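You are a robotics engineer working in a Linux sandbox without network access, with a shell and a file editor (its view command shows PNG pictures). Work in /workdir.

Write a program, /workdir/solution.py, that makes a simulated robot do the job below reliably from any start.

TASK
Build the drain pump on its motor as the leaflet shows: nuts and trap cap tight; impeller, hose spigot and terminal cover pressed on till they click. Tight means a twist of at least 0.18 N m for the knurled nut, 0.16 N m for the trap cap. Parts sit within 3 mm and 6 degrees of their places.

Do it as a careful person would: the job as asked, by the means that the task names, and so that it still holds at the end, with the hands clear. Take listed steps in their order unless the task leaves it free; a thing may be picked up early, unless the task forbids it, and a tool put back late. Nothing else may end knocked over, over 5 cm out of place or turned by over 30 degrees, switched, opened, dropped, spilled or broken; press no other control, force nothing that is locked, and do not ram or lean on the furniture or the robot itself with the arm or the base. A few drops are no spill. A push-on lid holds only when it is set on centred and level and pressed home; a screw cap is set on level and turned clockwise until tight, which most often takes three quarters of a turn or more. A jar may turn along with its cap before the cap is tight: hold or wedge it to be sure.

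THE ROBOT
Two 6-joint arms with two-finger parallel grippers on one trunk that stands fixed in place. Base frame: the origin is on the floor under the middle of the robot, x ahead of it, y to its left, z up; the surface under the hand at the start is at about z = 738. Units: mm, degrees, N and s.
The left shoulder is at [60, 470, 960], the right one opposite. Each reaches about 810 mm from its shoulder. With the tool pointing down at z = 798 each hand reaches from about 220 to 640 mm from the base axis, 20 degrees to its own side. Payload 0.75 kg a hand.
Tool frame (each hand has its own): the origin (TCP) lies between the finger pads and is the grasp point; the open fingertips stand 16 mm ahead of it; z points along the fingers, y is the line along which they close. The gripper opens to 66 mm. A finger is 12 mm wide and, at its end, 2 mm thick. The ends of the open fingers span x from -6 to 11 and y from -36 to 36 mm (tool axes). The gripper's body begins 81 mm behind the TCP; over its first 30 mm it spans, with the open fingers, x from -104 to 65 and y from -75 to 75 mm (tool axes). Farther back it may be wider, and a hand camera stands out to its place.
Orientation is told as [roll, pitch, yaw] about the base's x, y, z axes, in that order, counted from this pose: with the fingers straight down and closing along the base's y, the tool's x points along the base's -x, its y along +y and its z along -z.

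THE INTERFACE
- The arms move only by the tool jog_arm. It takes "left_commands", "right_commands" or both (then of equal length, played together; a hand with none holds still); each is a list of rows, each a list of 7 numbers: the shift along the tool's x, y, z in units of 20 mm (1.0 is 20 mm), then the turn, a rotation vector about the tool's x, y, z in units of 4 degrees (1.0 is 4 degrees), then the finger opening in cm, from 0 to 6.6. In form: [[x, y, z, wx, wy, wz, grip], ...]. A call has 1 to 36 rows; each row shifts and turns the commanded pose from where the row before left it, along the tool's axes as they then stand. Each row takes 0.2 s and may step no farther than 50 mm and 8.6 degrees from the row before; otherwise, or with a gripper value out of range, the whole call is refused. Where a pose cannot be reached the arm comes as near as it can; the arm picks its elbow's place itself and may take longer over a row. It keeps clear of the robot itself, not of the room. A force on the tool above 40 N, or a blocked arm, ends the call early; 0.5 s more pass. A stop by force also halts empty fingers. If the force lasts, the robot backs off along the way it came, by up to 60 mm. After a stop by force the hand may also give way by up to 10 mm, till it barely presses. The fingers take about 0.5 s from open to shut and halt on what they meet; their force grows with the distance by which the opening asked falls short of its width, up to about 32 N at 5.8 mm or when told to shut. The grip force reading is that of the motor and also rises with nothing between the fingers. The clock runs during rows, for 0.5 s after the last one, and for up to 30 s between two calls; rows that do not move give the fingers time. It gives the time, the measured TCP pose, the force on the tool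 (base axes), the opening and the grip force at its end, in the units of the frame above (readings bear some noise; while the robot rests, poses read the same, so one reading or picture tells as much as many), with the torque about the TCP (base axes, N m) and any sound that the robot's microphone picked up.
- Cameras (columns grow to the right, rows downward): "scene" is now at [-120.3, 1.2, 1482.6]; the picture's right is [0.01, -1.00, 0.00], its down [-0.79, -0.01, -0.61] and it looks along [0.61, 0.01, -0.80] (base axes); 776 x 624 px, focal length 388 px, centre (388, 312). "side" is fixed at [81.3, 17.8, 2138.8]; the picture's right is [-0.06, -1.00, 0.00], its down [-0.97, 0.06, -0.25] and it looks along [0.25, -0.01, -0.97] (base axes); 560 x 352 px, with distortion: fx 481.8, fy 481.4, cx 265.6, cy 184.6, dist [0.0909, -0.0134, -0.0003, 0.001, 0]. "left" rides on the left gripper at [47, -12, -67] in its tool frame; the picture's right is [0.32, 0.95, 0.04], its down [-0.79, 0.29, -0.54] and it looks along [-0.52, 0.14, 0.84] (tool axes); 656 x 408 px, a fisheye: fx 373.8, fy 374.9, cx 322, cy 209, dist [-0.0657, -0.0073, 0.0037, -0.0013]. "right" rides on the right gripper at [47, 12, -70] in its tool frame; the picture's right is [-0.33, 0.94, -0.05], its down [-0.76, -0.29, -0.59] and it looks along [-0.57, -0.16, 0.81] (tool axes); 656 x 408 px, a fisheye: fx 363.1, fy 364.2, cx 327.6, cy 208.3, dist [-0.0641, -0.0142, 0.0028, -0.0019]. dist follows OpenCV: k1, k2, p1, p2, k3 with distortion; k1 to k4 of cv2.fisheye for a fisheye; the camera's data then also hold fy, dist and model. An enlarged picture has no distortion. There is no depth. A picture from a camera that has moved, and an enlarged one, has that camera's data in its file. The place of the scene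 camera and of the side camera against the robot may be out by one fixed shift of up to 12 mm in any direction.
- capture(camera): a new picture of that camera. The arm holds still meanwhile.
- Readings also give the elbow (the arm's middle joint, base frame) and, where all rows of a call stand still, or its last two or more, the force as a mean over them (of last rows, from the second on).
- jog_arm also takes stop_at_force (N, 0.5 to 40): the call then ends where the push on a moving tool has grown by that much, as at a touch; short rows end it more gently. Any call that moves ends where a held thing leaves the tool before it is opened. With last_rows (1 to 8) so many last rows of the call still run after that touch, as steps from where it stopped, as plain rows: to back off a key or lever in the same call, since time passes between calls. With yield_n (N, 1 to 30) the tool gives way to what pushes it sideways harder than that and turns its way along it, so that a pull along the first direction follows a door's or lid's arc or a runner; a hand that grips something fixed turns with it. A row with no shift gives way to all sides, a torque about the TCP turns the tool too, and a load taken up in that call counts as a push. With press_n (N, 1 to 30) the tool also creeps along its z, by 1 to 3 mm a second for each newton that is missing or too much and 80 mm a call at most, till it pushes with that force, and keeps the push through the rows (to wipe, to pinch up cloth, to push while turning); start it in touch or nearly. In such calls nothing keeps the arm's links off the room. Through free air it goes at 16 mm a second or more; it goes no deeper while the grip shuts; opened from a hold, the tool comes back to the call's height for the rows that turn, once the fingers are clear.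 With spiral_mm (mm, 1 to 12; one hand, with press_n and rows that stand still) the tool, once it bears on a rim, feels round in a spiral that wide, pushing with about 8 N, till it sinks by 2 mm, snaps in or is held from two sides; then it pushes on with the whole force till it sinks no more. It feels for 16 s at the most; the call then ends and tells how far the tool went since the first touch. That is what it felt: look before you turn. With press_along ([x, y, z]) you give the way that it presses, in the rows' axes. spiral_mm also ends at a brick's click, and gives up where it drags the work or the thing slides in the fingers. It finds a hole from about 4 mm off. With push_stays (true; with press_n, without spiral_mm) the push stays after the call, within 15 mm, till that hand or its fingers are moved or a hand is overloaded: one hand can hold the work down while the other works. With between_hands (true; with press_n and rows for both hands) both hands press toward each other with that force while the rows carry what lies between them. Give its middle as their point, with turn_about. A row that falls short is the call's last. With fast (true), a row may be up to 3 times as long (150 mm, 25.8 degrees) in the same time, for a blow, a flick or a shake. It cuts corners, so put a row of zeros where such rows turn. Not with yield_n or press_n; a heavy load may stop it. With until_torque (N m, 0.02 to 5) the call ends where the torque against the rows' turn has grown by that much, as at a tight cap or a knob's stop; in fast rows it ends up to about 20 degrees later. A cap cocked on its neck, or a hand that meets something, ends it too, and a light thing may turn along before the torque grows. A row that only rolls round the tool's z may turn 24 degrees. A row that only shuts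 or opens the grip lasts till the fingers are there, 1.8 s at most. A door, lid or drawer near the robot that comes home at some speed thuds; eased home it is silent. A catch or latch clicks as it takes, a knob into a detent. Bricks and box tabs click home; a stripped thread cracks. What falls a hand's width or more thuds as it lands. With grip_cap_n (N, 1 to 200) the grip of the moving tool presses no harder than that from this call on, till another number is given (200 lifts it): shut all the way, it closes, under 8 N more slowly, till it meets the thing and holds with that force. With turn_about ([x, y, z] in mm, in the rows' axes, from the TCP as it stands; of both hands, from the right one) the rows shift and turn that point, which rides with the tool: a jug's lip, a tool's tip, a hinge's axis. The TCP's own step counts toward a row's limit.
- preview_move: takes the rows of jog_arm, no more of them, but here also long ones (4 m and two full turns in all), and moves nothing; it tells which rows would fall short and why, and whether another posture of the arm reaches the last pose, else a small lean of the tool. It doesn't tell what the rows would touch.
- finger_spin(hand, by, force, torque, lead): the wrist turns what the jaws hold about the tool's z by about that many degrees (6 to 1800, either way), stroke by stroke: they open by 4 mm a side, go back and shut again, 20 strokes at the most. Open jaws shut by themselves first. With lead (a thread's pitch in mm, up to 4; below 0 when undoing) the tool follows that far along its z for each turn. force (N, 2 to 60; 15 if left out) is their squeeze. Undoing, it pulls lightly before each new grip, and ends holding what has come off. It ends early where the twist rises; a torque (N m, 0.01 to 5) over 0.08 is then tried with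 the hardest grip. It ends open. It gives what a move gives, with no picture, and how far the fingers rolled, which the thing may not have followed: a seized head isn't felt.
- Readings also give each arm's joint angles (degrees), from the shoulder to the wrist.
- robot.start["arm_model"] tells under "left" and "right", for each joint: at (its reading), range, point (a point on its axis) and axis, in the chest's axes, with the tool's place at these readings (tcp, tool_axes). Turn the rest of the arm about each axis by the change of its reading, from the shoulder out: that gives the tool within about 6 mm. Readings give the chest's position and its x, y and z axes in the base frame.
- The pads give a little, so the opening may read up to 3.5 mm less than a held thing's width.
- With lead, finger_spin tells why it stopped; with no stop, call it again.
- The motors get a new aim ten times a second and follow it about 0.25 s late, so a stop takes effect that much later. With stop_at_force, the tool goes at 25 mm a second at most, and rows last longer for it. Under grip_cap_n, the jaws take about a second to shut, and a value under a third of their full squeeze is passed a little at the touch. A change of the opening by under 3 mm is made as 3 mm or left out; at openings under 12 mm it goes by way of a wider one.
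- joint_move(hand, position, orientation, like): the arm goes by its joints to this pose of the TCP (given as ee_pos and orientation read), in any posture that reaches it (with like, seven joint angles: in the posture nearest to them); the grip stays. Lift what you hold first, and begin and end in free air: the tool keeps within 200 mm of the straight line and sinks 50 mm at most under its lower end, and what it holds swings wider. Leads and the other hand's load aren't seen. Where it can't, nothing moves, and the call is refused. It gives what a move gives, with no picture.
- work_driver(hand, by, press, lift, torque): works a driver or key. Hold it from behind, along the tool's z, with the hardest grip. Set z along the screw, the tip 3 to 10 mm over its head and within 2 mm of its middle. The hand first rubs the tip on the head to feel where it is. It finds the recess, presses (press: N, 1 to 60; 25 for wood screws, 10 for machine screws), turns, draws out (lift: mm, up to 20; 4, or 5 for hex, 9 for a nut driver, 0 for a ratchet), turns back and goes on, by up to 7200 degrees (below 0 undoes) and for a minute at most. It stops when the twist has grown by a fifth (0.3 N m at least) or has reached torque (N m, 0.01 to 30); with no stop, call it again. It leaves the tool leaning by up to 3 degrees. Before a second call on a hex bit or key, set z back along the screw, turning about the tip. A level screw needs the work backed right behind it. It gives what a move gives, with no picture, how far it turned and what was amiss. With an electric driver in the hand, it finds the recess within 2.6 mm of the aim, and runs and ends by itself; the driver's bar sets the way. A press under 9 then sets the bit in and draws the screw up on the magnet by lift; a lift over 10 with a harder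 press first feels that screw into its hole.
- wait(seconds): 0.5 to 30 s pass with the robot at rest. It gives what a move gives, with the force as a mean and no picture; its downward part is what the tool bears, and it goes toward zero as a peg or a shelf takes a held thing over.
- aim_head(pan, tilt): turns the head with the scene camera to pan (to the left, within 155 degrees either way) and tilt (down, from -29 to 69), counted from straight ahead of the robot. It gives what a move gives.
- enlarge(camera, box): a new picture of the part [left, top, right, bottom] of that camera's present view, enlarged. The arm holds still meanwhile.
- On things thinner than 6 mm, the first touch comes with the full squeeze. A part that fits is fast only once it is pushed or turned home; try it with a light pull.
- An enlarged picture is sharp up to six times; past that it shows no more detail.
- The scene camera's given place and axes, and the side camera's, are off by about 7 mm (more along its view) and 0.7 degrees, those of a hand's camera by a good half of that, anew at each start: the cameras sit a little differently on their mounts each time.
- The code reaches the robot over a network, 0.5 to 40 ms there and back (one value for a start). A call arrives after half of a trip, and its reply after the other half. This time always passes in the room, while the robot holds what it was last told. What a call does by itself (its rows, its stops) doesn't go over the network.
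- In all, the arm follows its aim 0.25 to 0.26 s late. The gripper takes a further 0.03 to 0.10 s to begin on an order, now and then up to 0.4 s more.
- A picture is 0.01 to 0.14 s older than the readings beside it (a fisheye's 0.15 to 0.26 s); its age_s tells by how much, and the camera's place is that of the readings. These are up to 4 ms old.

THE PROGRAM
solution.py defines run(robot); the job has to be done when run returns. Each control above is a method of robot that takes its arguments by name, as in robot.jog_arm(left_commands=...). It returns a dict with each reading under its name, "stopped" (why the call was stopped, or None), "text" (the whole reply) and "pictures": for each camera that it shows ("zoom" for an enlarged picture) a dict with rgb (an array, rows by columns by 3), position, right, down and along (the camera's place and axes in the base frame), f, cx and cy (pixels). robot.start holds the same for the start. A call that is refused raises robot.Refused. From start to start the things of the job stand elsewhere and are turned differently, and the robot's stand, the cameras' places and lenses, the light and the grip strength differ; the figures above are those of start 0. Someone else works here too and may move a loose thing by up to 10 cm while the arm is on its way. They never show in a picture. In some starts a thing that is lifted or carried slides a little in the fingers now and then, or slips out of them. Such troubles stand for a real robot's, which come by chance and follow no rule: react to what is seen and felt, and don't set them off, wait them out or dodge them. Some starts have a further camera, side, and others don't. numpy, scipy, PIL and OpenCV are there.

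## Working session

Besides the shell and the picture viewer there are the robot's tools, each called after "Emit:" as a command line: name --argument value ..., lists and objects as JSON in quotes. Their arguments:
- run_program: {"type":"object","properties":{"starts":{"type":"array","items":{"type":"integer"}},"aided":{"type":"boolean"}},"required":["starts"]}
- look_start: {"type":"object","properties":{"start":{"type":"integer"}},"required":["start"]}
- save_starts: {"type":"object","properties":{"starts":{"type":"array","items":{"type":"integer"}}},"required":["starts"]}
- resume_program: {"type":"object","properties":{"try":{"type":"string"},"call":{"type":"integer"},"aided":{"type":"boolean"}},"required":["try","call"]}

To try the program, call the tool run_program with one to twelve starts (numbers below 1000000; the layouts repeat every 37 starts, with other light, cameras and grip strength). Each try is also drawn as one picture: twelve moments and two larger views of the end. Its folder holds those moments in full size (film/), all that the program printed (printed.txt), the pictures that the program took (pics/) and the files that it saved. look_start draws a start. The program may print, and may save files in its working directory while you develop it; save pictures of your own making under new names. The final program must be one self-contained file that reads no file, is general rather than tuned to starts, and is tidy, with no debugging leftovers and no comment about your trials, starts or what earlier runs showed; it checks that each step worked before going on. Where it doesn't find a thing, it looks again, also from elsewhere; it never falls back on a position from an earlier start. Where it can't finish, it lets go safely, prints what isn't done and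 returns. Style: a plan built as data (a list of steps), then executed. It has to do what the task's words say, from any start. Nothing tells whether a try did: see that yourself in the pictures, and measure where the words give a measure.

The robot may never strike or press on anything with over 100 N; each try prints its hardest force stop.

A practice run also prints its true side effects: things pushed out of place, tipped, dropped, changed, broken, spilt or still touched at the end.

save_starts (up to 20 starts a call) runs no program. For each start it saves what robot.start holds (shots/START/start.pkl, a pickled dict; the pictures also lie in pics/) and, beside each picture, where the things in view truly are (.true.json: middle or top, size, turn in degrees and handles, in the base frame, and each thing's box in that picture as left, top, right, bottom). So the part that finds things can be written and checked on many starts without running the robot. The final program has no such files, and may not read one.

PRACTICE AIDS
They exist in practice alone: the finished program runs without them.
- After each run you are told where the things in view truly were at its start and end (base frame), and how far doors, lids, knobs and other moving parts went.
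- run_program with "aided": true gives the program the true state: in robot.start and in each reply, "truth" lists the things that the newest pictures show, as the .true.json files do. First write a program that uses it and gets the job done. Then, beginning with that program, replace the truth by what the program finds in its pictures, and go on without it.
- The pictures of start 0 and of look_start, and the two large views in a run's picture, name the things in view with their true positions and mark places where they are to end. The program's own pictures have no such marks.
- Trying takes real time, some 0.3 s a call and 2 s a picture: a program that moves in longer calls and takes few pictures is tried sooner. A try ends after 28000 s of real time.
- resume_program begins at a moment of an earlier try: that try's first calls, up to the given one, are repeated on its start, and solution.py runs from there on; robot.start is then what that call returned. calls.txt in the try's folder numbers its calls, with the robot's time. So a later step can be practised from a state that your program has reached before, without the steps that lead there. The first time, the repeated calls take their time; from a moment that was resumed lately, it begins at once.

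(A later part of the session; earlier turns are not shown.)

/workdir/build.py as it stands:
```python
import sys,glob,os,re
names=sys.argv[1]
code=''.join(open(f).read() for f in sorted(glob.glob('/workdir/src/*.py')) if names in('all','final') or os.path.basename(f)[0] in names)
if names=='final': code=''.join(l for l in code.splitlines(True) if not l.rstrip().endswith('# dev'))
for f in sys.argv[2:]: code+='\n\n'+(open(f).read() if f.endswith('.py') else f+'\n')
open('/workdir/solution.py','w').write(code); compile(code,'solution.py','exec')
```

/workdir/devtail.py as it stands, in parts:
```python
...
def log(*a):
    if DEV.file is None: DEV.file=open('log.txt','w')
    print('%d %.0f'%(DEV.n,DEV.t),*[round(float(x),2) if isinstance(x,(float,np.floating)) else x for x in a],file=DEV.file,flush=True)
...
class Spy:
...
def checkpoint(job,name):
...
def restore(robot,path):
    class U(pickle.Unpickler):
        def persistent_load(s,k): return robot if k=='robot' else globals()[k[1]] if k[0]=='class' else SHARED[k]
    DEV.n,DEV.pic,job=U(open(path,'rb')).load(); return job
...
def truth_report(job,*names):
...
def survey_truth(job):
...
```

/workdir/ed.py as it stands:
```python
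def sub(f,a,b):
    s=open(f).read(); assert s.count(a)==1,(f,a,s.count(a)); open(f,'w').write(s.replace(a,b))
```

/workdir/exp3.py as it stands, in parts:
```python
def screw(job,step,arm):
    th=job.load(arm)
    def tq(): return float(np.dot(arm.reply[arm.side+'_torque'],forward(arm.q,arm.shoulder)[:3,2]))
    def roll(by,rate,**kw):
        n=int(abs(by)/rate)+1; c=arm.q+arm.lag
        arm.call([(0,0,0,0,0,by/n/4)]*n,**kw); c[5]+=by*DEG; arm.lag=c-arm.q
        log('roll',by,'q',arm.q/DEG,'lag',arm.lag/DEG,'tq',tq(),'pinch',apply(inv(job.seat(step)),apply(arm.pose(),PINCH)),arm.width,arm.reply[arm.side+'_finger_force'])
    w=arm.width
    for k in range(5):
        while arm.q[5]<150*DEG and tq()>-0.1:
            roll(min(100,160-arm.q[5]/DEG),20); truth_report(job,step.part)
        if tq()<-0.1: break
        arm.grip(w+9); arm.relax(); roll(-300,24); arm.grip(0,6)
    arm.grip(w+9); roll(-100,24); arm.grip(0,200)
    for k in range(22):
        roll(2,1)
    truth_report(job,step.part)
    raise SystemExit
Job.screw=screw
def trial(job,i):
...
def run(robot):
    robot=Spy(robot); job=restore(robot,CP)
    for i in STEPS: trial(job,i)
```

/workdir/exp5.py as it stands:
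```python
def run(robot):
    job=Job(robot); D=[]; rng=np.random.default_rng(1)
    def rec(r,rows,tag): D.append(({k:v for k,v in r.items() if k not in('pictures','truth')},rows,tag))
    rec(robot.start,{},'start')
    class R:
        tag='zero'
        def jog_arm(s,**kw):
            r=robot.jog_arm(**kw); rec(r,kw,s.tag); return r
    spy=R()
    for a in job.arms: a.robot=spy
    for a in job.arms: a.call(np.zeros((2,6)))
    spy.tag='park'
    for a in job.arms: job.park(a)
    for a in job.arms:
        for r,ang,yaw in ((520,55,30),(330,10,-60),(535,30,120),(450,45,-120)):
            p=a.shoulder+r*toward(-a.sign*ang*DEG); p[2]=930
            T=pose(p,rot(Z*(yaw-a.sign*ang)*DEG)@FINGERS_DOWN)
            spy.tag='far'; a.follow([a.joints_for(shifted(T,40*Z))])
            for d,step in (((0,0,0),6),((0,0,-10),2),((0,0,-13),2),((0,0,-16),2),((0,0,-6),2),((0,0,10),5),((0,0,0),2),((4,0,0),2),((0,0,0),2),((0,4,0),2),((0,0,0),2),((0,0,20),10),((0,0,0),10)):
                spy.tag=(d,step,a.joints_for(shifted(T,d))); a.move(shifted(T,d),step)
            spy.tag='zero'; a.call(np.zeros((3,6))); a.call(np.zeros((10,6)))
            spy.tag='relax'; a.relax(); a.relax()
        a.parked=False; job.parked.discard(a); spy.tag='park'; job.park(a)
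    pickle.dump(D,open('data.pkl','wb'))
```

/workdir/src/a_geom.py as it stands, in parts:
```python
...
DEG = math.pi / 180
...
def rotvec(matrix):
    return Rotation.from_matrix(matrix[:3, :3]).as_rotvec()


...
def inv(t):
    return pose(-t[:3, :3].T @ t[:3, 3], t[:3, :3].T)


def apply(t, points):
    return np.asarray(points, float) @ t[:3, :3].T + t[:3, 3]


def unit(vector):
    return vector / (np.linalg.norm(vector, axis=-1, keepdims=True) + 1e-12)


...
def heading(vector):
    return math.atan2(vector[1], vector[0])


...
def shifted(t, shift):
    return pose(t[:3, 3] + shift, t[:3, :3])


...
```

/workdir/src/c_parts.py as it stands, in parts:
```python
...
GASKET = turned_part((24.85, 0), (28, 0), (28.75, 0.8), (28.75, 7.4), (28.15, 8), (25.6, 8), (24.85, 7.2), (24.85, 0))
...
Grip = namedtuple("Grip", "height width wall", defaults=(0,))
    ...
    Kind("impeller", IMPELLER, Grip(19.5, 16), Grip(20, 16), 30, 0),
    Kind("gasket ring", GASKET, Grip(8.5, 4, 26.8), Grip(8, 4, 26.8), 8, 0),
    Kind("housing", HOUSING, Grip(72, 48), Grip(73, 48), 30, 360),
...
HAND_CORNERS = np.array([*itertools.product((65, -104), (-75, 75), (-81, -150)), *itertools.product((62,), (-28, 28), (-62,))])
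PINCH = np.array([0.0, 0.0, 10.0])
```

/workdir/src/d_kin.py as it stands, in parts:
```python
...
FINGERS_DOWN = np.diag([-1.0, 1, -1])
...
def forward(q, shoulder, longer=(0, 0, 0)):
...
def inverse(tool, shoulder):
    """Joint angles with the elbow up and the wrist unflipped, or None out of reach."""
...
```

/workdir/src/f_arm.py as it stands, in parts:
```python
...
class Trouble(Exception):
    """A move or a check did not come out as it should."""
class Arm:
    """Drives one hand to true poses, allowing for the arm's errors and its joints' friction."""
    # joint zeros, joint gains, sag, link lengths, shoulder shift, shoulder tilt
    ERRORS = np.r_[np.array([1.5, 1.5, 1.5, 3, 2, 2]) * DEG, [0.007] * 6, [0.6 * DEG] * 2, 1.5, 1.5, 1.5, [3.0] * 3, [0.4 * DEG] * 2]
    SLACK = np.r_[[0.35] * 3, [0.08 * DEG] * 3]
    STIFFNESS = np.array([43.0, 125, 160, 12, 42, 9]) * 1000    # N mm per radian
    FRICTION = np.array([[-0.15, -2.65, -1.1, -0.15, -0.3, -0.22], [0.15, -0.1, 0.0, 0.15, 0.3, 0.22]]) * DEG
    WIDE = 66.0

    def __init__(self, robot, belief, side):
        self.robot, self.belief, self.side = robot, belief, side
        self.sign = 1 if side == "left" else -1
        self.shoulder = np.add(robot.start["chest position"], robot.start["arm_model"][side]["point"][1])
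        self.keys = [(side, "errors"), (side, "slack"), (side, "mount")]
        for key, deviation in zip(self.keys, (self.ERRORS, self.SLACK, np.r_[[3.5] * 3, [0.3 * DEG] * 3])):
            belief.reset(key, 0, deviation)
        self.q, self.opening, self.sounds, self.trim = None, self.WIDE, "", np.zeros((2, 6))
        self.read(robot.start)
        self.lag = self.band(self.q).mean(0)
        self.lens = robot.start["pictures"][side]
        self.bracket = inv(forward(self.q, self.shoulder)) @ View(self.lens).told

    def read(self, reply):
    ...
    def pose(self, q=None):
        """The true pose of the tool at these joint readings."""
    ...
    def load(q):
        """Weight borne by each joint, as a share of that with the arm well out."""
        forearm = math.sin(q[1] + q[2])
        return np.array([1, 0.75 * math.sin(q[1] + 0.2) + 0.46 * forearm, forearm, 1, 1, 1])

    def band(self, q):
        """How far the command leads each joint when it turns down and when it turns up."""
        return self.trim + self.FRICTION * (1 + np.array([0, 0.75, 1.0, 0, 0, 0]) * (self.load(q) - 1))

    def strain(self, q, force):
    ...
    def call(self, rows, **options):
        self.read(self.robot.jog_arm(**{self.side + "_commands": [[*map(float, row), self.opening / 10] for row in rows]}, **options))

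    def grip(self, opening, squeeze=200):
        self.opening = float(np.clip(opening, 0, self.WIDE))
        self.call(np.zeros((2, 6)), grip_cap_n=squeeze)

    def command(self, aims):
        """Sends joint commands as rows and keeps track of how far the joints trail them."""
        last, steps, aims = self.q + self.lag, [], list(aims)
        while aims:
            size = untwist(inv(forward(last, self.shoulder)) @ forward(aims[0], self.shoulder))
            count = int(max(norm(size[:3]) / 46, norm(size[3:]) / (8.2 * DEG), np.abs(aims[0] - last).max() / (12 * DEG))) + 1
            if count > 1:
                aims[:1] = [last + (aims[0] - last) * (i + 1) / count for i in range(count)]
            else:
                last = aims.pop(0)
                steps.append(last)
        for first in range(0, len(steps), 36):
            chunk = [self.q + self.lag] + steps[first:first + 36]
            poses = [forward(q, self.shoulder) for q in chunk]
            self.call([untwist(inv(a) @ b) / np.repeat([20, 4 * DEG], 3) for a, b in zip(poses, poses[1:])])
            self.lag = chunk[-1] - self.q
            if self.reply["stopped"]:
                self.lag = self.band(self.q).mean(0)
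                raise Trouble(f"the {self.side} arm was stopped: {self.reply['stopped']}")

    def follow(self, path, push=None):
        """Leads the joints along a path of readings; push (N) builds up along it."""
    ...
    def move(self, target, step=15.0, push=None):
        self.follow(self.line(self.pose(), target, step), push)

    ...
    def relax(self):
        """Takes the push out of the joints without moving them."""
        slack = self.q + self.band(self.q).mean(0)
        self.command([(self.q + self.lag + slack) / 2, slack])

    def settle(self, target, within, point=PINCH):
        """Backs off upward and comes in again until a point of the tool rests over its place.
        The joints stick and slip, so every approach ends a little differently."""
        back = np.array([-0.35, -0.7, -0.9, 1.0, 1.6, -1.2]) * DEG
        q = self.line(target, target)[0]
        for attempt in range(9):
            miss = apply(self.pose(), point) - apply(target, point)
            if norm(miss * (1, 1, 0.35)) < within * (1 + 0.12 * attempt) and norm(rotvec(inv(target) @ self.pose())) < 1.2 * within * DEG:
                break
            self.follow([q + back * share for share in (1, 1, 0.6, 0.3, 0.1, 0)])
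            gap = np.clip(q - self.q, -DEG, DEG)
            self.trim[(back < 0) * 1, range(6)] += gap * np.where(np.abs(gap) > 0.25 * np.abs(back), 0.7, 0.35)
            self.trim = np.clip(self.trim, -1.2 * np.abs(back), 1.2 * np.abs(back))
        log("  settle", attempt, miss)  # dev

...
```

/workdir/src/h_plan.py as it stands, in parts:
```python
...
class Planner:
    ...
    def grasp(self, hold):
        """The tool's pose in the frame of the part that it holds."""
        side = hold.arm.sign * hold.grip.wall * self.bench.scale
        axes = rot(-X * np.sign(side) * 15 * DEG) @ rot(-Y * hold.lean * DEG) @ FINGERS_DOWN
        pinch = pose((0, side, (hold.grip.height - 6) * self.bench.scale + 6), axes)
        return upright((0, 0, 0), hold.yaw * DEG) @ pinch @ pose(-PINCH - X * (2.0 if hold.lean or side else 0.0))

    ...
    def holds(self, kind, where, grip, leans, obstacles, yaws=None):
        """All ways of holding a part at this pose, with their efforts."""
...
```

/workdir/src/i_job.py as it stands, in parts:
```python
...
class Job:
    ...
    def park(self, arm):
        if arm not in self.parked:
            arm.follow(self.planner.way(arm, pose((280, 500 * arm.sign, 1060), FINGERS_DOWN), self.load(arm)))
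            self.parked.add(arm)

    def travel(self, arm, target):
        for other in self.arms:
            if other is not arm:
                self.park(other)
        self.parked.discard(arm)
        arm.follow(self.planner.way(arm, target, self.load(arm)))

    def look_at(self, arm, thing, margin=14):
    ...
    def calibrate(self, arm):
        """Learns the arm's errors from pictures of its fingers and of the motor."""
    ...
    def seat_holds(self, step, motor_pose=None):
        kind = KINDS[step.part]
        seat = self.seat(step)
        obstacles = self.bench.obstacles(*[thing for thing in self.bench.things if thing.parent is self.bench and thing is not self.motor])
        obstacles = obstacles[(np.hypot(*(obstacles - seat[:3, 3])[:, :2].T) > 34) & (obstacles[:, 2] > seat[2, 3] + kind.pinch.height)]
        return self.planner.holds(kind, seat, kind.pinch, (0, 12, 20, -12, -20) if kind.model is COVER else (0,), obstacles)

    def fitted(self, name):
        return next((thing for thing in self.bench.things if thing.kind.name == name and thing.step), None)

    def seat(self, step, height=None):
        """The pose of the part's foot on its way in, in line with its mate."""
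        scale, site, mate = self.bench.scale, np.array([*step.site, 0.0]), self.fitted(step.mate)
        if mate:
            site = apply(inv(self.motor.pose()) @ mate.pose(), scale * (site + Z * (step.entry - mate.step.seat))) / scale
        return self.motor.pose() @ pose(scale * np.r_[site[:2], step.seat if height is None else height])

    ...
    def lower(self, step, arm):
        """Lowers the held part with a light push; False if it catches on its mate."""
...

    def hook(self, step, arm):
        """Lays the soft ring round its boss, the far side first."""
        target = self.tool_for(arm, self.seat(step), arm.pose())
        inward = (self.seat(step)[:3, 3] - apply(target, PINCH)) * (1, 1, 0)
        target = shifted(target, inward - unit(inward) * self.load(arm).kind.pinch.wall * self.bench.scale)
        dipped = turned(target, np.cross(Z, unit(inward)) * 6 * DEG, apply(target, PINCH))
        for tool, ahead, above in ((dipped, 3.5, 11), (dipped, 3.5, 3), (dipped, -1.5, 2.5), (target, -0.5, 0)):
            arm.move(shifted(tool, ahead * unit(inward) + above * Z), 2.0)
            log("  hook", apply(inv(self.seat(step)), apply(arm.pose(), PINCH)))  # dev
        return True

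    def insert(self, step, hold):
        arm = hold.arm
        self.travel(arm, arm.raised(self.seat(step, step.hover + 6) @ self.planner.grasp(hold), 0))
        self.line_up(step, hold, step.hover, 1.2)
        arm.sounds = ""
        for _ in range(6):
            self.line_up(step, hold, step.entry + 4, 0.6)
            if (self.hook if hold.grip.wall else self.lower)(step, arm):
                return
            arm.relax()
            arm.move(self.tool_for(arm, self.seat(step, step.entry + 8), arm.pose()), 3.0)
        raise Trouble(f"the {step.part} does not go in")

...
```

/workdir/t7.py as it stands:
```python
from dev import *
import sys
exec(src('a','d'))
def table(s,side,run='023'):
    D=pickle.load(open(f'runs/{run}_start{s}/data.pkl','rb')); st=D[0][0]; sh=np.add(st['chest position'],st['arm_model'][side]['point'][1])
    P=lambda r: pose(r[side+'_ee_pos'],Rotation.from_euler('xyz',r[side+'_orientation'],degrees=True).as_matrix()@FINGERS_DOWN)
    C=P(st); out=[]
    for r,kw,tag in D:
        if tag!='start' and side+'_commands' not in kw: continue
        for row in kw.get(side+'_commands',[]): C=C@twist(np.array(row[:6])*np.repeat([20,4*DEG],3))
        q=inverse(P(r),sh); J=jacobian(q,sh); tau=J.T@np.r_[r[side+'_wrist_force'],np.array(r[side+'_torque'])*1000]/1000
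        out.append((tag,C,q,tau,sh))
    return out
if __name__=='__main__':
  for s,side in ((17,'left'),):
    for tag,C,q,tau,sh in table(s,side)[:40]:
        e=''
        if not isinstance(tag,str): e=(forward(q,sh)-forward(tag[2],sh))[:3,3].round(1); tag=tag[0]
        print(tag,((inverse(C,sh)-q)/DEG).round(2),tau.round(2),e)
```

```bash
cd /workdir && sed -i "s/run='022'/run='023'/" t7.py; python t7.py | tr -s ' '
```

```text
start [0. 0. 0. 0. 0. 0.] [-0.08 0.01 0.25 -0.05 0.24 0.01] 
zero [-0.02 0.01 -0.01 0. 0. 0.08] [ 0.18 0.09 1.32 0.12 0.59 -0.01] 
park [-0.52 -0.71 0.02 0.68 0.27 -0.33] [-0.27 -0.07 -3.43 -0.28 -1.67 -0.01] 
far [-0.25 0.88 -1.2 -0.51 -0.06 -0.22] [ 0.37 2.2 5.46 0.08 4.13 -0. ] 
(0, 0, 0) [-0.14 0.07 0.68 -0.23 -0.39 -0.05] [-0.07 -2.27 -2.16 -0.04 -0.6 0.03] [-1. -0. -5.8]
(0, 0, -10) [-0.01 -2.17 0.7 -0.24 -0.73 0.06] [ 0.12 0.21 -2.53 -0.07 -2.24 -0.01] [-2.3 0.2 -2.7]
(0, 0, -13) [ 0.02 -1.99 0.78 -0.26 -0.55 0.19] [ 0.09 -1.3 -4.46 -0.09 -3.11 -0.08] [-1.5 -0.6 -0.6]
(0, 0, -16) [-0.01 0.26 0.47 -0.23 -0.37 -0.08] [-0.69 -2.25 -1.83 -0.33 -0.3 -0. ] [-2. 0.3 -5.2]
(0, 0, -6) [ 0.09 -2.14 -0.43 -0.39 0.15 -0.03] [-0.43 1.78 -0.19 -0.29 -1.24 -0.05] [-1.4 -0.1 -2.7]
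(0, 0, 10) [ 0.17 -2.28 -0.43 -0.42 0.14 -0.01] [ 0.21 3.83 2.38 -0.05 0.01 -0.04] [-1.4 -0.1 -3.9]
(0, 0, 0) [-0.02 0.68 -0.22 -0.38 0.17 -0.08] [-0.64 -2.26 -2.13 -0.18 -0.57 -0.02] [-0.1 2.5 -5. ]
(4, 0, 0) [ 0.2 0.36 -0.73 -0.41 0.37 0.14] [-0.14 2.78 5.93 -0.15 3.74 -0.04] [-1.1 0.8 -4.9]
(0, 0, 0) [-0.03 -2.24 0.33 -0.47 -0.29 -0.24] [ 0.08 -1.29 -5.81 -0.05 -4.4 -0.01] [-2.6 2.6 -5.2]
(0, 4, 0) [ 0.16 -2.51 0.57 -0.49 -0.39 0.05] [-0.15 0.75 -2.64 0.03 -2.67 0.02] [-0.2 1.1 -6.6]
(0, 0, 0) [-0.11 0.26 -0.36 -0.51 0.04 0.1 ] [ 0.03 1.88 5.31 -0.05 3.61 0.04] [-0.5 0.7 -3.8]
(0, 0, 20) [ 0.09 -2.81 0.28 -0.53 -0.45 0.47] [ 0.8 3.89 2.46 0.35 0.06 -0.02] [-1. -0.6 -5. ]
(0, 0, 0) [ 0.29 -2.11 0.7 -0.52 -0.49 0.33] [-0.08 -0.93 -4.81 -0.01 -3.69 -0.05] [-0.9 0.1 -2.2]
zero [ 0.29 -2.16 0.62 -0.47 -0.44 0.31] [-0.27 -1.08 -5.45 -0.1 -4.15 -0.03] 
zero [ 0.29 -2.16 0.62 -0.47 -0.44 0.31] [-0.02 -1.45 -5.25 0.02 -3.8 -0. ] 
relax [ 0.06 -0.79 0.28 -0.73 -0.05 0.15] [-0.17 -1.63 -3.92 -0.11 -2.66 -0.01] 
relax [ 0.11 -0.71 0.34 -0.82 -0.23 0.21] [ 0.01 -2.01 -3.81 -0.01 -2.22 0.01] 
far [ 0.36 -0.8 0.19 0.48 -0.4 0.23] [-0.34 -0.17 -3.82 -0.26 -2.21 -0.03] 
(0, 0, 0) [-0.09 0.5 0.65 0.33 -0.65 -0.41] [-0.34 -1.53 -1.54 -0.13 0.04 -0.03] [-0.5 1.7 -1.5]
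(0, 0, -10) [-0.3 0.45 0.53 0.35 -0.34 -0.51] [ 0.13 -1.82 -1.96 0.15 -0.06 0.04] [-0.4 0.3 -2.4]
(0, 0, -13) [-0.28 -1.06 0.16 0.29 -0.02 -0.3 ] [ 0.33 -0.16 -4.2 0.15 -2.39 0. ] [-1.2 1.4 -2.8]
(0, 0, -16) [-0.17 0.79 -0.53 -0.03 -0.2 0.05] [ 0.61 0.56 3.6 0.3 2.3 -0.02] [-0.2 0.7 -0.9]
(0, 0, -6) [-0.06 -1.45 -0.4 0.17 0.07 -0.04] [-0.08 2.65 1.93 0.04 -0.4 0.01] [-1. -0.4 -3.1]
(0, 0, 10) [-0.3 -1.44 -0.52 0.35 0.27 -0.37] [-0.02 2.32 1.4 0.02 -0.57 0.01] [-0.3 1.8 -3.5]
(0, 0, 0) [-0.55 0.71 0.34 0.47 -0.14 -0.66] [ 0.24 -1.71 -1.64 0.1 0.1 0.02] [-0.3 2.2 -1.8]
(4, 0, 0) [-0.31 0.55 -0.45 0.3 0.23 -0.36] [0.4 0.93 4.14 0.14 1.99 0.01] [-0.2 1.2 -1.8]
(0, 0, 0) [-0.42 -1.31 0.55 0.15 -0.42 -0.44] [ 0.13 0.28 -3.69 0.2 -2.41 0.03] [-0.3 1.5 -2.4]
(0, 4, 0) [-0.13 -1.33 0.47 0.26 -0.27 -0.23] [-0.33 0.43 -2.71 -0.09 -1.88 0.03] [-0.3 1.2 -2.9]
(0, 0, 0) [-0.35 -1.24 -0.26 0.21 0.08 -0.45] [ 0.36 2.35 1.86 0.2 -0.12 0.01] [ 0.3 0.8 -1.2]
(0, 0, 20) [-0.29 -1.28 -0.55 0.14 0.26 -0.35] [ 0.15 2.39 2.14 0.11 -0.15 0.02] [-0.5 0.6 -2.7]
(0, 0, 0) [-0.23 0.5 0.7 0.32 -0.33 -0.17] [ 0.14 -1.66 -1.6 -0.03 0.07 -0.08] [ 0.6 -0.3 -1.3]
zero [-0.21 0.44 0.67 0.27 -0.15 -0.13] [ 0.01 -1.7 -1.71 -0.04 0.02 -0.04] 
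zero [-0.24 0.45 0.67 0.27 -0.17 -0.16] [ 0.43 -1.57 -1.69 0.14 -0.04 -0.07] 
relax [-0.09 -0.1 0.06 0.23 -0.17 -0.29] [-0.14 0.09 0.37 0. 0.37 -0.01] 
relax [-0.11 -0.04 0.08 0.47 -0. -0.32] [-0.14 -0.48 -1.67 -0.11 -0.58 -0.05] 
far [-0.2 0.43 -0.24 -0.02 0.04 -0.37] [0.31 2.58 5.6 0.08 4.16 0.07] 
```

```bash
cd /workdir && cat > t8.py <<'E'
from t7 import *
from scipy.optimize import least_squares
def load_(q):
    f=math.sin(q[1]+q[2]); return np.array([0,0.75*math.sin(q[1]+0.2)+0.46*f,f,0,0,0])
for s,side in itertools.product((17,2),('left','right')):
    T=table(s,side); q0=T[0][2]; sh=T[0][4]; C0=T[0][1]
    use=[i for i in range(2,len(T)) if T[i][0] not in('zero','relax')] 
    dq=np.array([T[i][2]-T[i-1][2] for i in use]); L=np.array([load_(T[i][2]) for i in use])
    def lags(x):
        E=forward(q0+x[:6]*DEG,sh)@inv(C0); return np.array([inverse(E@T[i][1],sh)-T[i][2] for i in use])/DEG
    W=np.abs(dq)>np.array([.1,.25,.4,.3,.5,.3])*DEG
    def res(x):
        F=np.tile(x[6:12],(len(use),1)); F[:,1]+=x[12]*(L[:,1]-1); G=L*np.r_[0,x[13],x[14],0,0,0]
        return (lags(x)-np.sign(dq)*F-G)*W
    r=least_squares(lambda x:res(x).ravel(),np.zeros(15),loss='soft_l1',f_scale=.15); x=r.x
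    Cs=forward(q0+x[:6]*DEG,sh)
    print(s,side,'lag0',x[:6],'fric',x[6:13],'sag',x[13:],'load0',load_(q0)[1:3])
    print('   rms',np.sqrt((res(x)**2).sum(0)/W.sum(0)),'meas',C0[:3,3],rotvec(C0[:3,:3]@FINGERS_DOWN)/DEG,'cmd',Cs[:3,3],rotvec(Cs[:3,:3]@FINGERS_DOWN)/DEG)
E
python t8.py | tr -s ' '
```

```text
17 left lag0 [ 0.22 -0.51 -0.21 -0.15 0.1 0.18] fric [0.12 1.26 0.44 0.14 0.17 0.19 0.72] sag [-1.46 -0.2 ] load0 [0.54 1. ]
 rms [0.13 0.22 0.32 0.14 0.26 0.26] meas [ 361.9 340.3 1094.2] [ 0.2 0.6 -0.1] cmd [ 361.29 341.33 1098.18] [-0.18 0.1 -0.09]
17 right lag0 [-0.04 -0.99 -0.55 -0.21 0.16 -0.26] fric [0.12 1.17 0.34 0.07 0.27 0.28 0.65] sag [-1.44 -0.68] load0 [0.9 0.98]
 rms [0.14 0.2 0.33 0.13 0.3 0.21] meas [ 285.1 -53.8 1065.9] [-0.6 0.3 0. ] cmd [ 285.45 -55.31 1076.88] [ 0.51 -0.54 0.18]
2 left lag0 [ 0.13 -0.91 -0.37 -0.03 0.05 0.12] fric [ 0.14 1.21 0.43 -0.03 0.25 0.09 0.69] sag [-1.59 -0.37] load0 [0.78 1. ]
 rms [0.13 0.18 0.23 0.05 0.18 0.25] meas [ 375.5 184.2 1017.4] [ 0.4 0.5 -0. ] cmd [ 376.28 184.68 1026.12] [-0.45 -0.4 0.01]
2 right lag0 [ 0.02 -0.71 -0.37 0.05 -0.01 0.06] fric [0.11 1.25 0.5 0.02 0.23 0.22 0.8 ] sag [-1.47 -0.26] load0 [0.71 1. ]
 rms [0.12 0.14 0.27 0.1 0.24 0.24] meas [ 314.1 -164.5 1036.2] [-0.6 0.5 0.1] cmd [ 314.13 -164.01 1043.09] [ 0.27 -0.16 0.06]
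```

```bash
cd /workdir && python - <<'E'
from ed import sub
sub('exp5.py','''    rec(robot.start,{},'start')
''','''    for a in job.arms:
        r=robot.joint_move(hand=a.side,position=[280,500*a.sign,1080],orientation=[0,0,0]); log(r['text'][:300])
    for a in job.arms: a.read(r); a.lag=inverse(pose((280,500*a.sign,1080),FINGERS_DOWN),a.shoulder)-a.q; log(a.lag/DEG)
    rec({**robot.start,**r},{},'start')
''')
sub('src/f_arm.py','''    FRICTION = np.array([[-0.15, -2.65, -1.1, -0.15, -0.3, -0.22], [0.15, -0.1, 0.0, 0.15, 0.3, 0.22]]) * DEG
''','''    FRICTION = np.array([0.13, 1.25, 0.52, 0.12, 0.28, 0.2]) * DEG
    SAG = np.array([0, -1.5, -0.45, 0, 0, 0]) * DEG
''')
sub('src/f_arm.py','''        return self.trim + self.FRICTION * (1 + np.array([0, 0.75, 1.0, 0, 0, 0]) * (self.load(q) - 1))
''','''        load = self.load(q)
        return self.trim + self.SAG * load + np.outer((-1, 1), self.FRICTION * (0.42 + 0.58 * load))
''')
E
python build.py all devtail.py exp5.py "run=guarded(run)"
```

```text
(no output)
```

Emit:
run_program --starts '[17,0]' --aided true

```text
start 17: the program ran to its end; ended at 241 s after 156 calls; force stops 0; side effects: none; picture: runs/024_start17/film.png
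truly, at the start (base frame, mm): pump motor middle [297.0, 35.0, 808.0], turned 173.0 degrees; magnet rotor middle [524.0, 354.0, 782.0], turned 84.0 degrees; shaft seal middle [433.0, -96.0, 757.0]; gasket ring middle [337.0, 461.0, 753.0]; pump housing middle [409.0, 236.0, 788.0], turned -98.0 degrees; check valve middle [440.0, -11.0, 763.0], turned -73.0 degrees; coin strainer middle [252.0, -145.0, 770.0], turned 173.0 degrees; impeller middle [424.0, -330.0, 761.0], turned -103.0 degrees; knurled nut middle [307.0, 361.0, 758.0], turned -4.0 degrees; knurled nut middle [246.0, 462.0, 758.0], turned 44.0 degrees; knurled nut middle [231.0, -268.0, 758.0], turned 77.0 degrees; hose spigot middle [439.0, -212.0, 766.0], turned -125.0 degrees; trap cap middle [537.0, -256.0, 764.0], turned 62.0 degrees; terminal cover middle [559.0, -148.0, 760.0], turned -122.0 degrees; rotor block middle [285.0, 219.0, 780.0], turned 94.0 degrees
truly, at the end (base frame, mm): pump motor middle [297.0, 35.0, 808.0], turned 173.0 degrees; magnet rotor middle [524.0, 354.0, 782.0], turned 84.0 degrees; shaft seal middle [433.0, -96.0, 757.0]; gasket ring middle [337.0, 461.0, 753.0]; pump housing middle [409.0, 236.0, 788.0], turned -98.0 degrees; check valve middle [440.0, -11.0, 763.0], turned -73.0 degrees; coin strainer middle [252.0, -145.0, 770.0], turned 173.0 degrees; impeller middle [424.0, -330.0, 761.0], turned -103.0 degrees; knurled nut middle [307.0, 361.0, 758.0], turned -4.0 degrees; knurled nut middle [246.0, 462.0, 758.0], turned 44.0 degrees; knurled nut middle [231.0, -268.0, 758.0], turned 77.0 degrees; hose spigot middle [439.0, -212.0, 766.0], turned -125.0 degrees; trap cap middle [537.0, -256.0, 764.0], turned 62.0 degrees; terminal cover middle [559.0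, -148.0, 760.0], turned -122.0 degrees; rotor block middle [285.0, 219.0, 780.0], turned 94.0 degrees

start 0: the program ran to its end; ended at 246 s after 156 calls; force stops 0; side effects: none; picture: runs/024_start0/film.png
truly, at the start (base frame, mm): pump motor middle [507.0, -54.0, 796.0], turned 87.0 degrees; magnet rotor middle [453.0, 54.0, 770.0], turned 55.0 degrees; shaft seal middle [367.0, -342.0, 746.0]; gasket ring middle [343.0, 322.0, 742.0]; pump housing middle [629.0, 175.0, 776.0], turned -157.0 degrees; check valve middle [437.0, -190.0, 751.0], turned 127.0 degrees; coin strainer middle [389.0, -230.0, 758.0], turned 20.0 degrees; impeller middle [314.0, -90.0, 749.0], turned 75.0 degrees; knurled nut middle [501.0, -404.0, 746.0], turned -140.0 degrees; knurled nut middle [351.0, -13.0, 746.0], turned 32.0 degrees; knurled nut middle [315.0, -311.0, 746.0], turned -152.0 degrees; hose spigot middle [585.0, 367.0, 755.0], turned -65.0 degrees; trap cap middle [565.0, -214.0, 753.0], turned -40.0 degrees; terminal cover middle [437.0, 140.0, 748.0], turned -31.0 degrees; rotor block middle [353.0, 61.0, 748.0], turned -73.0 degrees
truly, at the end (base frame, mm): pump motor middle [507.0, -54.0, 796.0], turned 87.0 degrees; magnet rotor middle [453.0, 54.0, 770.0], turned 55.0 degrees; shaft seal middle [367.0, -342.0, 746.0]; gasket ring middle [343.0, 322.0, 742.0]; pump housing middle [629.0, 175.0, 776.0], turned -157.0 degrees; check valve middle [437.0, -190.0, 751.0], turned 127.0 degrees; coin strainer middle [389.0, -230.0, 758.0], turned 20.0 degrees; impeller middle [314.0, -90.0, 749.0], turned 75.0 degrees; knurled nut middle [501.0, -404.0, 746.0], turned -140.0 degrees; knurled nut middle [351.0, -13.0, 746.0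], turned 32.0 degrees; knurled nut middle [315.0, -311.0, 746.0], turned -152.0 degrees; hose spigot middle [585.0, 367.0, 755.0], turned -65.0 degrees; trap cap middle [565.0, -214.0, 753.0], turned -40.0 degrees; terminal cover middle [437.0, 140.0, 748.0], turned -31.0 degrees
```

```bash
cd /workdir && cat runs/024_start17/log.txt | cut -c1-200; sed -i "s/run='023'/run='024'/; s/\[:40\]/[:24]/" t7.py; sed -i 's/(17,2)/(17,0)/' t8.py; python t7.py | tr -s ' '; python t8.py | tr -s ' '
```

```text
0 0 t: 1.4
left_ee_pos: [283.6, 499.2, 1075.8]
left_orientation: [-0.3, 1.3, -0.1]
left_wrist_force: [9.4, 0.6, 6.1]
left_torque: [-0.03, 0.27, 0.02]
left_width: 66.0
left_finger_force: 0.1
left_joint angles: [-7.5, -24.3, 0.0, 111.0, 0.1, 94.7, -7.7]
left_elbow: [-8.9, 461.0, 1258.1]
right_ee_pos: [285
0 0 t: 3.4
left_ee_pos: [282.4, 499.5, 1075.4]
left_orientation: [-0.3, 1.3, -0.1]
left_wrist_force: [10.3, 0.0, 6.4]
left_torque: [-0.03, 0.23, 0.03]
left_width: 66.0
left_finger_force: 0.0
left_joint angles: [-7.7, -24.5, 0.0, 111.2, 0.1, 94.7, -7.8]
left_elbow: [-10.1, 461.2, 1257.9]
right_ee_pos: [2
0 0 [ 0.1  -1.26  0.06  0.12 -0.13  0.01]
0 0 [-0.32 -1.43  0.2  -0.   -0.29 -0.32]
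start [0. 0. 0. 0. 0. 0.] [-0.27 -0.03 -3.52 -0.27 -1.78 -0.03] 
zero [0. 0. 0. 0. 0. 0.] [-0.14 0.03 -3.22 -0.15 -1.56 -0.03] 
park [ 0.1 -0.13 0.22 -0.14 -0.39 -0.02] [ 0.25 -0.27 -3.7 0.1 -1.7 -0.01] 
far [ 0.07 0.8 -1.67 -1.33 0.01 0.29] [0.21 2.48 5.75 0.01 4.29 0.02] 
(0, 0, 0) [ 0.16 0.26 -0.18 -1.28 -0.12 0.75] [ 0.82 -1.93 -1.72 0.29 -0.4 -0.03] [-0.7 -0.3 -0.6]
(0, 0, -10) [ 0.39 0.16 -0.18 -1.22 0.02 0.57] [-0. -2. -1.95 -0.11 -0.53 0.01] [ 0. -0.3 -1.6]
(0, 0, -13) [ 0.31 -2.17 0.07 -1.14 0.02 0.19] [ 0.09 -1.19 -5.2 0.17 -3.82 0.04] [ 0.7 -1.3 1.3]
(0, 0, -16) [-0.02 0.18 -0.17 -1.33 0.16 0.26] [-0.12 -2.47 -1.89 -0.11 -0.27 0.03] [ 1.6 0.2 -1.3]
(0, 0, -6) [ 0.17 -2.16 -1.31 -1.44 0.62 0.32] [-0.01 3.72 2.16 0.13 -0.16 0.05] [ 0.1 -0.1 -0.3]
(0, 0, 10) [ 0.3 -2.21 -1.3 -1.43 0.66 0.39] [-0.08 3.45 2.06 0.05 -0.08 0.03] [-0.3 -0.7 -0.8]
(0, 0, 0) [ 0.47 0.67 -0.78 -1.39 0.61 0.7 ] [-0.69 -2.87 -2.37 -0.18 -0.46 0. ] [-0.7 -0.6 -0.1]
(4, 0, 0) [ 0.43 0.34 -1.15 -1.23 0.36 0.61] [-0.12 1.84 5.64 0.03 4.01 0. ] [-0.9 -0.5 0.3]
(0, 0, 0) [ 0.02 -2.01 -0.58 -1.02 0.32 0.04] [ 0.34 0.82 -1.94 0.08 -2.25 0.02] [ 0.6 0.6 -0.6]
(0, 4, 0) [ 0.37 -2.35 -0.1 -1.09 -0.07 0.35] [-0.34 -1.32 -5.53 -0.2 -4.12 -0.01] [ 0.4 -0.1 -1.4]
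(0, 0, 0) [-0.03 0.5 -1.34 -1.09 0.54 0.23] [-0.12 1.86 5.46 -0.07 3.77 0.04] [0.9 0.8 0.9]
(0, 0, 20) [ 0.38 -2.4 -1.06 -1.42 0.59 0.44] [ 0.36 3.43 1.75 0.02 -0.37 0.02] [ 0.2 -1.2 -1.2]
(0, 0, 0) [ 0.53 0.28 -0.09 -1.43 0.17 0.87] [-0.4 -2.69 -2.16 -0.1 -0.42 -0.01] [-0.4 -1.8 0. ]
zero [ 0.54 0.3 -0.2 -1.43 0.26 0.87] [ 0.09 -2.71 -2.25 0.1 -0.47 -0.01] 
zero [ 0.53 0.32 -0.24 -1.43 0.28 0.87] [ 0.21 -2.33 -2.06 0.14 -0.48 0. ] 
relax [ 0.28 -0.95 -0.6 -1.25 -0.12 0.4 ] [-0.43 1.58 2.14 -0.14 1.05 -0.03] 
relax [ 0.27 -0.92 -0.71 -1.26 0.18 0.49] [ 0.4 -0.26 -2.22 0.21 -1.74 -0.02] 
far [ 0.57 -0.15 -0.35 -0.63 -0.09 0.88] [-0.3 -0.33 -4.29 -0.1 -2.46 0. ] 
(0, 0, 0) [ 0.21 1.16 0.18 -0.66 -0.21 0.53] [-0.4 -1.28 -1.33 -0.24 0.03 -0.04] [ 0.4 -0.4 0.1]
(0, 0, -10) [ 0.02 1.19 0.18 -0.57 -0.2 0.27] [-0.02 -1.88 -1.91 -0.02 -0.03 -0.03] [0.6 0.3 0.3]
17 left lag0 [ 0.02 -1.13 -0.11 0.27 -0.13 0.08] fric [ 0.14 1.23 0.44 -0.09 0.19 0.12 0.58] sag [-1.51 -0.38] load0 [0.29 1. ]
 rms [0.12 0.2 0.31 0.09 0.23 0.23] meas [ 282.4 499.5 1075.4] [-0.3 1.3 -0.1] cmd [ 280.75 500.3 1080.35] [ 0.15 -0.02 -0.14]
17 right lag0 [-0.35 -1.33 0.16 -0.05 -0.24 -0.42] fric [ 0.1 1.22 0.31 -0.12 0.2 0.19 0.52] sag [-1.46 -0.48] load0 [0.29 1. ]
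 rms [0.15 0.19 0.36 0.12 0.26 0.25] meas [ 282.7 -499.1 1075.5] [ 0.2 1.5 -0. ] cmd [ 280.14 -500.3 1079.87] [-0.03 0.1 0.07]
0 left lag0 [ 0.07 -1.21 0.25 -0.09 -0.07 -0.02] fric [ 0.18 1.12 0.47 -0.1 0.16 0.19 0.56] sag [-1.51 -0.32] load0 [0.29 1. ]
 rms [0.1 0.14 0.23 0.18 0.2 0.21] meas [ 281.8 500.3 1076.1] [-0.2 1.2 0. ] cmd [ 278.83 499.85 1079.51] [-0.15 0.16 0.09]
0 right lag0 [ 0.04 -1.18 0.22 -0.29 0.14 -0.06] fric [ 0.09 1.16 0.37 -0.1 0.22 0.21 0.64] sag [-1.42 -0.21] load0 [0.29 1. ]
 rms [0.09 0.13 0.22 0. 0.2 0.2 ] meas [ 283.8 -499.5 1076. ] [ 0.2 0.9 -0.1] cmd [ 280.13 -499.85 1079.48] [-0.19 0.12 -0.02]
```

```bash
cd /workdir
python - <<'E'
from ed import sub
sub('src/f_arm.py','''    def grip(self''','''    def home(self):
        """Goes to the parking place by its joints, after which the commanded pose is known exactly."""
        self.read(self.robot.joint_move(hand=self.side, position=self.parking[:3, 3].tolist(), orientation=[0, 0, 0]))
        self.lag = inverse(self.parking, self.shoulder) - self.q

    def roll(self, by, rate=23.0):
        """Turns the last joint alone by so many degrees. Gives the torque that it then bears."""
        count = int(abs(by) / rate) + 1
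        self.lag = self.lag + (0, 0, 0, 0, 0, by * DEG)
        self.call([(0, 0, 0, 0, 0, by / count / 4)] * count)
        return self.torque()

    def torque(self):
        return float(self.reply[self.side + "_torque"] @ forward(self.q, self.shoulder)[:3, 2])

    def grip(self''')
sub('src/f_arm.py','''for row in rows]}, **options))
''','''for row in rows]}, **options))
        if self.reply["stopped"]:
            self.lag = np.zeros(6)
            raise Trouble(f"the {self.side} arm was stopped: {self.reply['stopped']}")
''')
sub('src/f_arm.py','''            if self.reply["stopped"]:
                self.lag = self.band(self.q).mean(0)
                raise Trouble(f"the {self.side} arm was stopped: {self.reply['stopped']}")
''','')
sub('src/f_arm.py','''        self.keys = [''','''        self.parking = pose((280, 500 * self.sign, 1070), FINGERS_DOWN)
        self.keys = [''')
sub('src/f_arm.py','''            self.trim[(back < 0) * 1, range(6)] += gap * np.where(np.abs(gap) > 0.25 * np.abs(back), 0.7, 0.35)
            self.trim = np.clip(self.trim, -1.2 * np.abs(back), 1.2 * np.abs(back))
        log("  settle", attempt, miss)  # dev''','''            self.trim[(back < 0) * 1, range(6)] += gap * np.where(np.abs(gap) > 0.3 * np.abs(back), 0.6, 0.3)
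            self.trim = np.clip(self.trim, -0.7 * DEG, 0.7 * DEG)
        log("  settle", attempt, miss, self.trim[(back < 0) * 1, range(6)] / DEG)  # dev''')
sub('src/i_job.py','pose((280, 500 * arm.sign, 1060), FINGERS_DOWN), self.load(arm)))','arm.parking, self.load(arm)))')
sub('src/i_job.py','''        self.parked.discard(arm)
''','''        self.parked.discard(arm)
        arm.trim *= 0.4
''')
s=open('src/i_job.py').read()
a=s.index('    def hook'); b=s.index('    def insert')
s=s[:a]+'''    def lay_ring(self, step, hold):
        """Sets the pinched wall of the soft ring against the boss, so that the rest springs round it."""
        arm, target = hold.arm, self.seat(step) @ self.planner.grasp(hold)
        wall, middle = apply(target, WALL_PINCH), (target @ inv(arm.pose()) @ self.load(arm).pose())[:3, 3]
        place = self.seat(step)[:3, 3] - unit((middle - wall) * (1, 1, 0)) * (hold.grip.wall - 0.8) * self.bench.scale
        target = shifted(target, (place - wall) * (1, 1, 0))
        arm.move(shifted(target, 5 * Z), 3.0)
        arm.settle(shifted(target, 4 * Z), 0.7, WALL_PINCH)
        arm.move(target, 1.5)
        log("  ring", apply(arm.pose(), WALL_PINCH) - apply(target, WALL_PINCH))  # dev
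        return True

'''+s[b:]
s=s.replace('(self.hook if hold.grip.wall else self.lower)(step, arm)','self.lay_ring(step, hold) if hold.grip.wall else self.lower(step, arm)')
s=s.replace('''(0,), obstacles)

''','''(0,), obstacles, yaws)

''').replace('''        return self.planner.holds(kind, seat''','''        yaws = None
        if kind.model is GASKET:
            blade = round(heading((inv(seat) @ self.fitted("impeller").pose())[:3, 0]) / DEG)
            yaws = [blade + between + aside for between in range(45, 360, 90) for aside in (-6, 0, 6)]
        return self.planner.holds(kind, seat''')
open('src/i_job.py','w').write(s)
sub('src/c_parts.py','PINCH = np.array([0.0, 0.0, 10.0])','PINCH, WALL_PINCH = np.array([0.0, 0.0, 10.0]), np.array([2.0, 0.0, 14.0])')
sub('src/c_parts.py','Grip(8.5, 4, 26.8), Grip(8, 4, 26.8)','Grip(5, 4, 26.8), Grip(4.5, 4, 26.8)')
sub('src/h_plan.py','pose(-PINCH - X * (2.0 if hold.lean or side else 0.0))','pose(-WALL_PINCH if side else -PINCH - 2.0 * X * bool(hold.lean))')
s=open('exp3.py').read()
a=s.index('def screw'); b=s.index('Job.screw')
s='''def screw(job,step,arm):
    th=job.load(arm)
    def roll(by,rate):
        arm.roll(by,rate)
        log('roll',by,'q6',arm.q[5]/DEG,'lag',arm.lag/DEG,'tq',arm.torque(),'pinch',apply(inv(job.seat(step)),apply(arm.pose(),PINCH)),arm.width,arm.reply[arm.side+'_finger_force'])
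    w=arm.width
    for k in range(7):
        roll(160-arm.q[5]/DEG,20); truth_report(job,step.part)
        if abs(arm.torque())>0.1: break
        arm.relax(); arm.grip(w+9); roll(-320,23); arm.grip(0,6); arm.follow([arm.q],-1.0*Z)
    arm.relax(); arm.grip(w+9); roll(-100,23); arm.grip(0,200)
    for k in range(22):
        roll(1.5,1)
    truth_report(job,step.part)
    raise SystemExit
'''+s[b:]
s=s.replace('''robot=Spy(robot); job=restore(robot,CP)''','''robot=Spy(robot)
    if CP: job=restore(robot,CP)
    else:
        job=Job(robot)
        for a in job.arms: a.home(); job.parked.add(a)
        survey_truth(job)
        for a in job.arms: job.calibrate(a)
        checkpoint(job,0)''')
open('exp3.py','w').write(s)
E
python build.py all devtail.py exp3.py "CP=None; STEPS=range(6); run=guarded(run)"
```

```text
(no output)
```

Emit:
run_program --starts '[17]' --aided true

```text
start 17: the program ran to its end; ended at 3 s after 3 calls; force stops 0; side effects: none; picture: runs/025_start17/film.png
truly, at the start (base frame, mm): pump motor middle [297.0, 35.0, 808.0], turned 173.0 degrees; magnet rotor middle [524.0, 354.0, 782.0], turned 84.0 degrees; shaft seal middle [433.0, -96.0, 757.0]; gasket ring middle [337.0, 461.0, 753.0]; pump housing middle [409.0, 236.0, 788.0], turned -98.0 degrees; check valve middle [440.0, -11.0, 763.0], turned -73.0 degrees; coin strainer middle [252.0, -145.0, 770.0], turned 173.0 degrees; impeller middle [424.0, -330.0, 761.0], turned -103.0 degrees; knurled nut middle [307.0, 361.0, 758.0], turned -4.0 degrees; knurled nut middle [246.0, 462.0, 758.0], turned 44.0 degrees; knurled nut middle [231.0, -268.0, 758.0], turned 77.0 degrees; hose spigot middle [439.0, -212.0, 766.0], turned -125.0 degrees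; trap cap middle [537.0, -256.0, 764.0], turned 62.0 degrees; terminal cover middle [559.0, -148.0, 760.0], turned -122.0 degrees; rotor block middle [285.0, 219.0, 780.0], turned 94.0 degrees
truly, at the end (base frame, mm): pump motor middle [297.0, 35.0, 808.0], turned 173.0 degrees; magnet rotor middle [524.0, 354.0, 782.0], turned 84.0 degrees; shaft seal middle [433.0, -96.0, 757.0]; gasket ring middle [337.0, 461.0, 753.0]; pump housing middle [409.0, 236.0, 788.0], turned -98.0 degrees; check valve middle [440.0, -11.0, 763.0], turned -73.0 degrees; coin strainer middle [252.0, -145.0, 770.0], turned 173.0 degrees; impeller middle [424.0, -330.0, 761.0], turned -103.0 degrees; knurled nut middle [307.0, 361.0, 758.0], turned -4.0 degrees; knurled nut middle [246.0, 462.0, 758.0], turned 44.0 degrees; knurled nut middle [231.0, -268.0, 758.0], turned 77.0 degrees; hose spigot middle [439.0, -212.0, 766.0], turned -125.0 degrees; trap cap middle [537.0, -256.0, 764.0], turned 62.0 degrees; terminal cover middle [559.0, -148.0, 760.0], turned -122.0 degrees; rotor block middle [285.0, 219.0, 780.0], turned 94.0 degrees
EXC NameError("name 'SPIG' is not defined")
```

```bash
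cd /workdir && cat > lg.sh <<'E'
#!/bin/bash
# lg.sh run [from-call] [exclude regex]
awk -v n=${2:-0} '($1+0>=n || $1 !~ /^[0-9]+$/)' runs/$1*/log.txt | grep -v -E "${3:-see .* ok|held|CHECKPOINT o}" | cut -c1-200 | tr -s ' '
E
chmod +x lg.sh; ./lg.sh 025 44
```

```text
 File "solution.py", line 1235, in g
 try: f(robot)
 ~^^^^^^^
 File "solution.py", line 1273, in run
 survey_truth(job)
 ~~~~~~~~~~~~^^^^^
 File "solution.py", line 1231, in survey_truth
 if n=='hose spigot': W=upright([*t['centre'][:2],b.top+16.5*s],SPIG*DEG)@pose([0,0,0],rot(Y*90*DEG))@pose([0,0,-26*s])
 ^^^^
NameError: name 'SPIG' is not defined. Did you mean: 'SPIGOT'?
```

```bash
cd /workdir && echo "SPIG=50" >> devtail.py; python -m pyflakes --version; cat >> build.py <<'E'
import ast,builtins
tree=ast.parse(code); bound=set(dir(builtins))
for n in ast.walk(tree):
    if isinstance(n,ast.Name) and not isinstance(n.ctx,ast.Load): bound.add(n.id)
    elif isinstance(n,(ast.FunctionDef,ast.ClassDef,ast.ExceptHandler)): bound.add(n.name)
    elif isinstance(n,ast.arg): bound.add(n.arg)
    elif isinstance(n,ast.alias): bound.add(n.asname or n.name)
bad={n.id for n in ast.walk(tree) if isinstance(n,ast.Name)}-bound
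if bad: print('UNDEFINED',bad)
E
python build.py all devtail.py exp3.py "CP=None; STEPS=range(6); run=guarded(run)"
```

```text
python3.13: No module named pyflakes
```

Emit:
run_program --starts '[17]' --aided true

```text
start 17: the program ran to its end; ended at 237 s after 150 calls; force stops 0; side effects: dp seal is still touched; picture: runs/026_start17/film.png
truly, at the start (base frame, mm): pump motor middle [297.0, 35.0, 808.0], turned 173.0 degrees; magnet rotor middle [524.0, 354.0, 782.0], turned 84.0 degrees; shaft seal middle [433.0, -96.0, 757.0]; gasket ring middle [337.0, 461.0, 753.0]; pump housing middle [409.0, 236.0, 788.0], turned -98.0 degrees; check valve middle [440.0, -11.0, 763.0], turned -73.0 degrees; coin strainer middle [252.0, -145.0, 770.0], turned 173.0 degrees; impeller middle [424.0, -330.0, 761.0], turned -103.0 degrees; knurled nut middle [307.0, 361.0, 758.0], turned -4.0 degrees; knurled nut middle [246.0, 462.0, 758.0], turned 44.0 degrees; knurled nut middle [231.0, -268.0, 758.0], turned 77.0 degrees; hose spigot middle [439.0, -212.0, 766.0], turned -125.0 degrees; trap cap middle [537.0, -256.0, 764.0], turned 62.0 degrees; terminal cover middle [559.0, -148.0, 760.0], turned -122.0 degrees; rotor block middle [285.0, 219.0, 780.0], turned 94.0 degrees
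truly, at the end (base frame, mm): pump motor middle [297.0, 35.0, 808.0], turned 173.0 degrees; magnet rotor middle [295.0, 21.0, 798.0], turned 68.0 degrees; shaft seal middle [297.0, 25.0, 838.0]; gasket ring middle [337.0, 461.0, 753.0]; pump housing middle [409.0, 236.0, 788.0], turned -98.0 degrees; check valve middle [440.0, -11.0, 763.0], turned -73.0 degrees; coin strainer middle [252.0, -145.0, 770.0], turned 173.0 degrees; impeller middle [424.0, -330.0, 761.0], turned -103.0 degrees; knurled nut middle [307.0, 361.0, 758.0], turned -4.0 degrees; knurled nut middle [246.0, 462.0, 758.0], turned 44.0 degrees; knurled nut middle [231.0, -268.0, 758.0], turned 77.0 degrees; hose spigot middle [439.0, -212.0, 766.0], turned -125.0 degrees; trap cap middle [537.0, -256.0, 764.0], turned 62.0 degrees; terminal cover middle [559.0, -148.0, 760.0], turned -122.0 degrees; rotor block middle [285.0, 219.0, 780.0], turned 94.0 degrees; leaflet middle [716.0, 52.0, 892.0], turned -87.0 degrees
EXC Trouble('the shaft seal does not go in')
```

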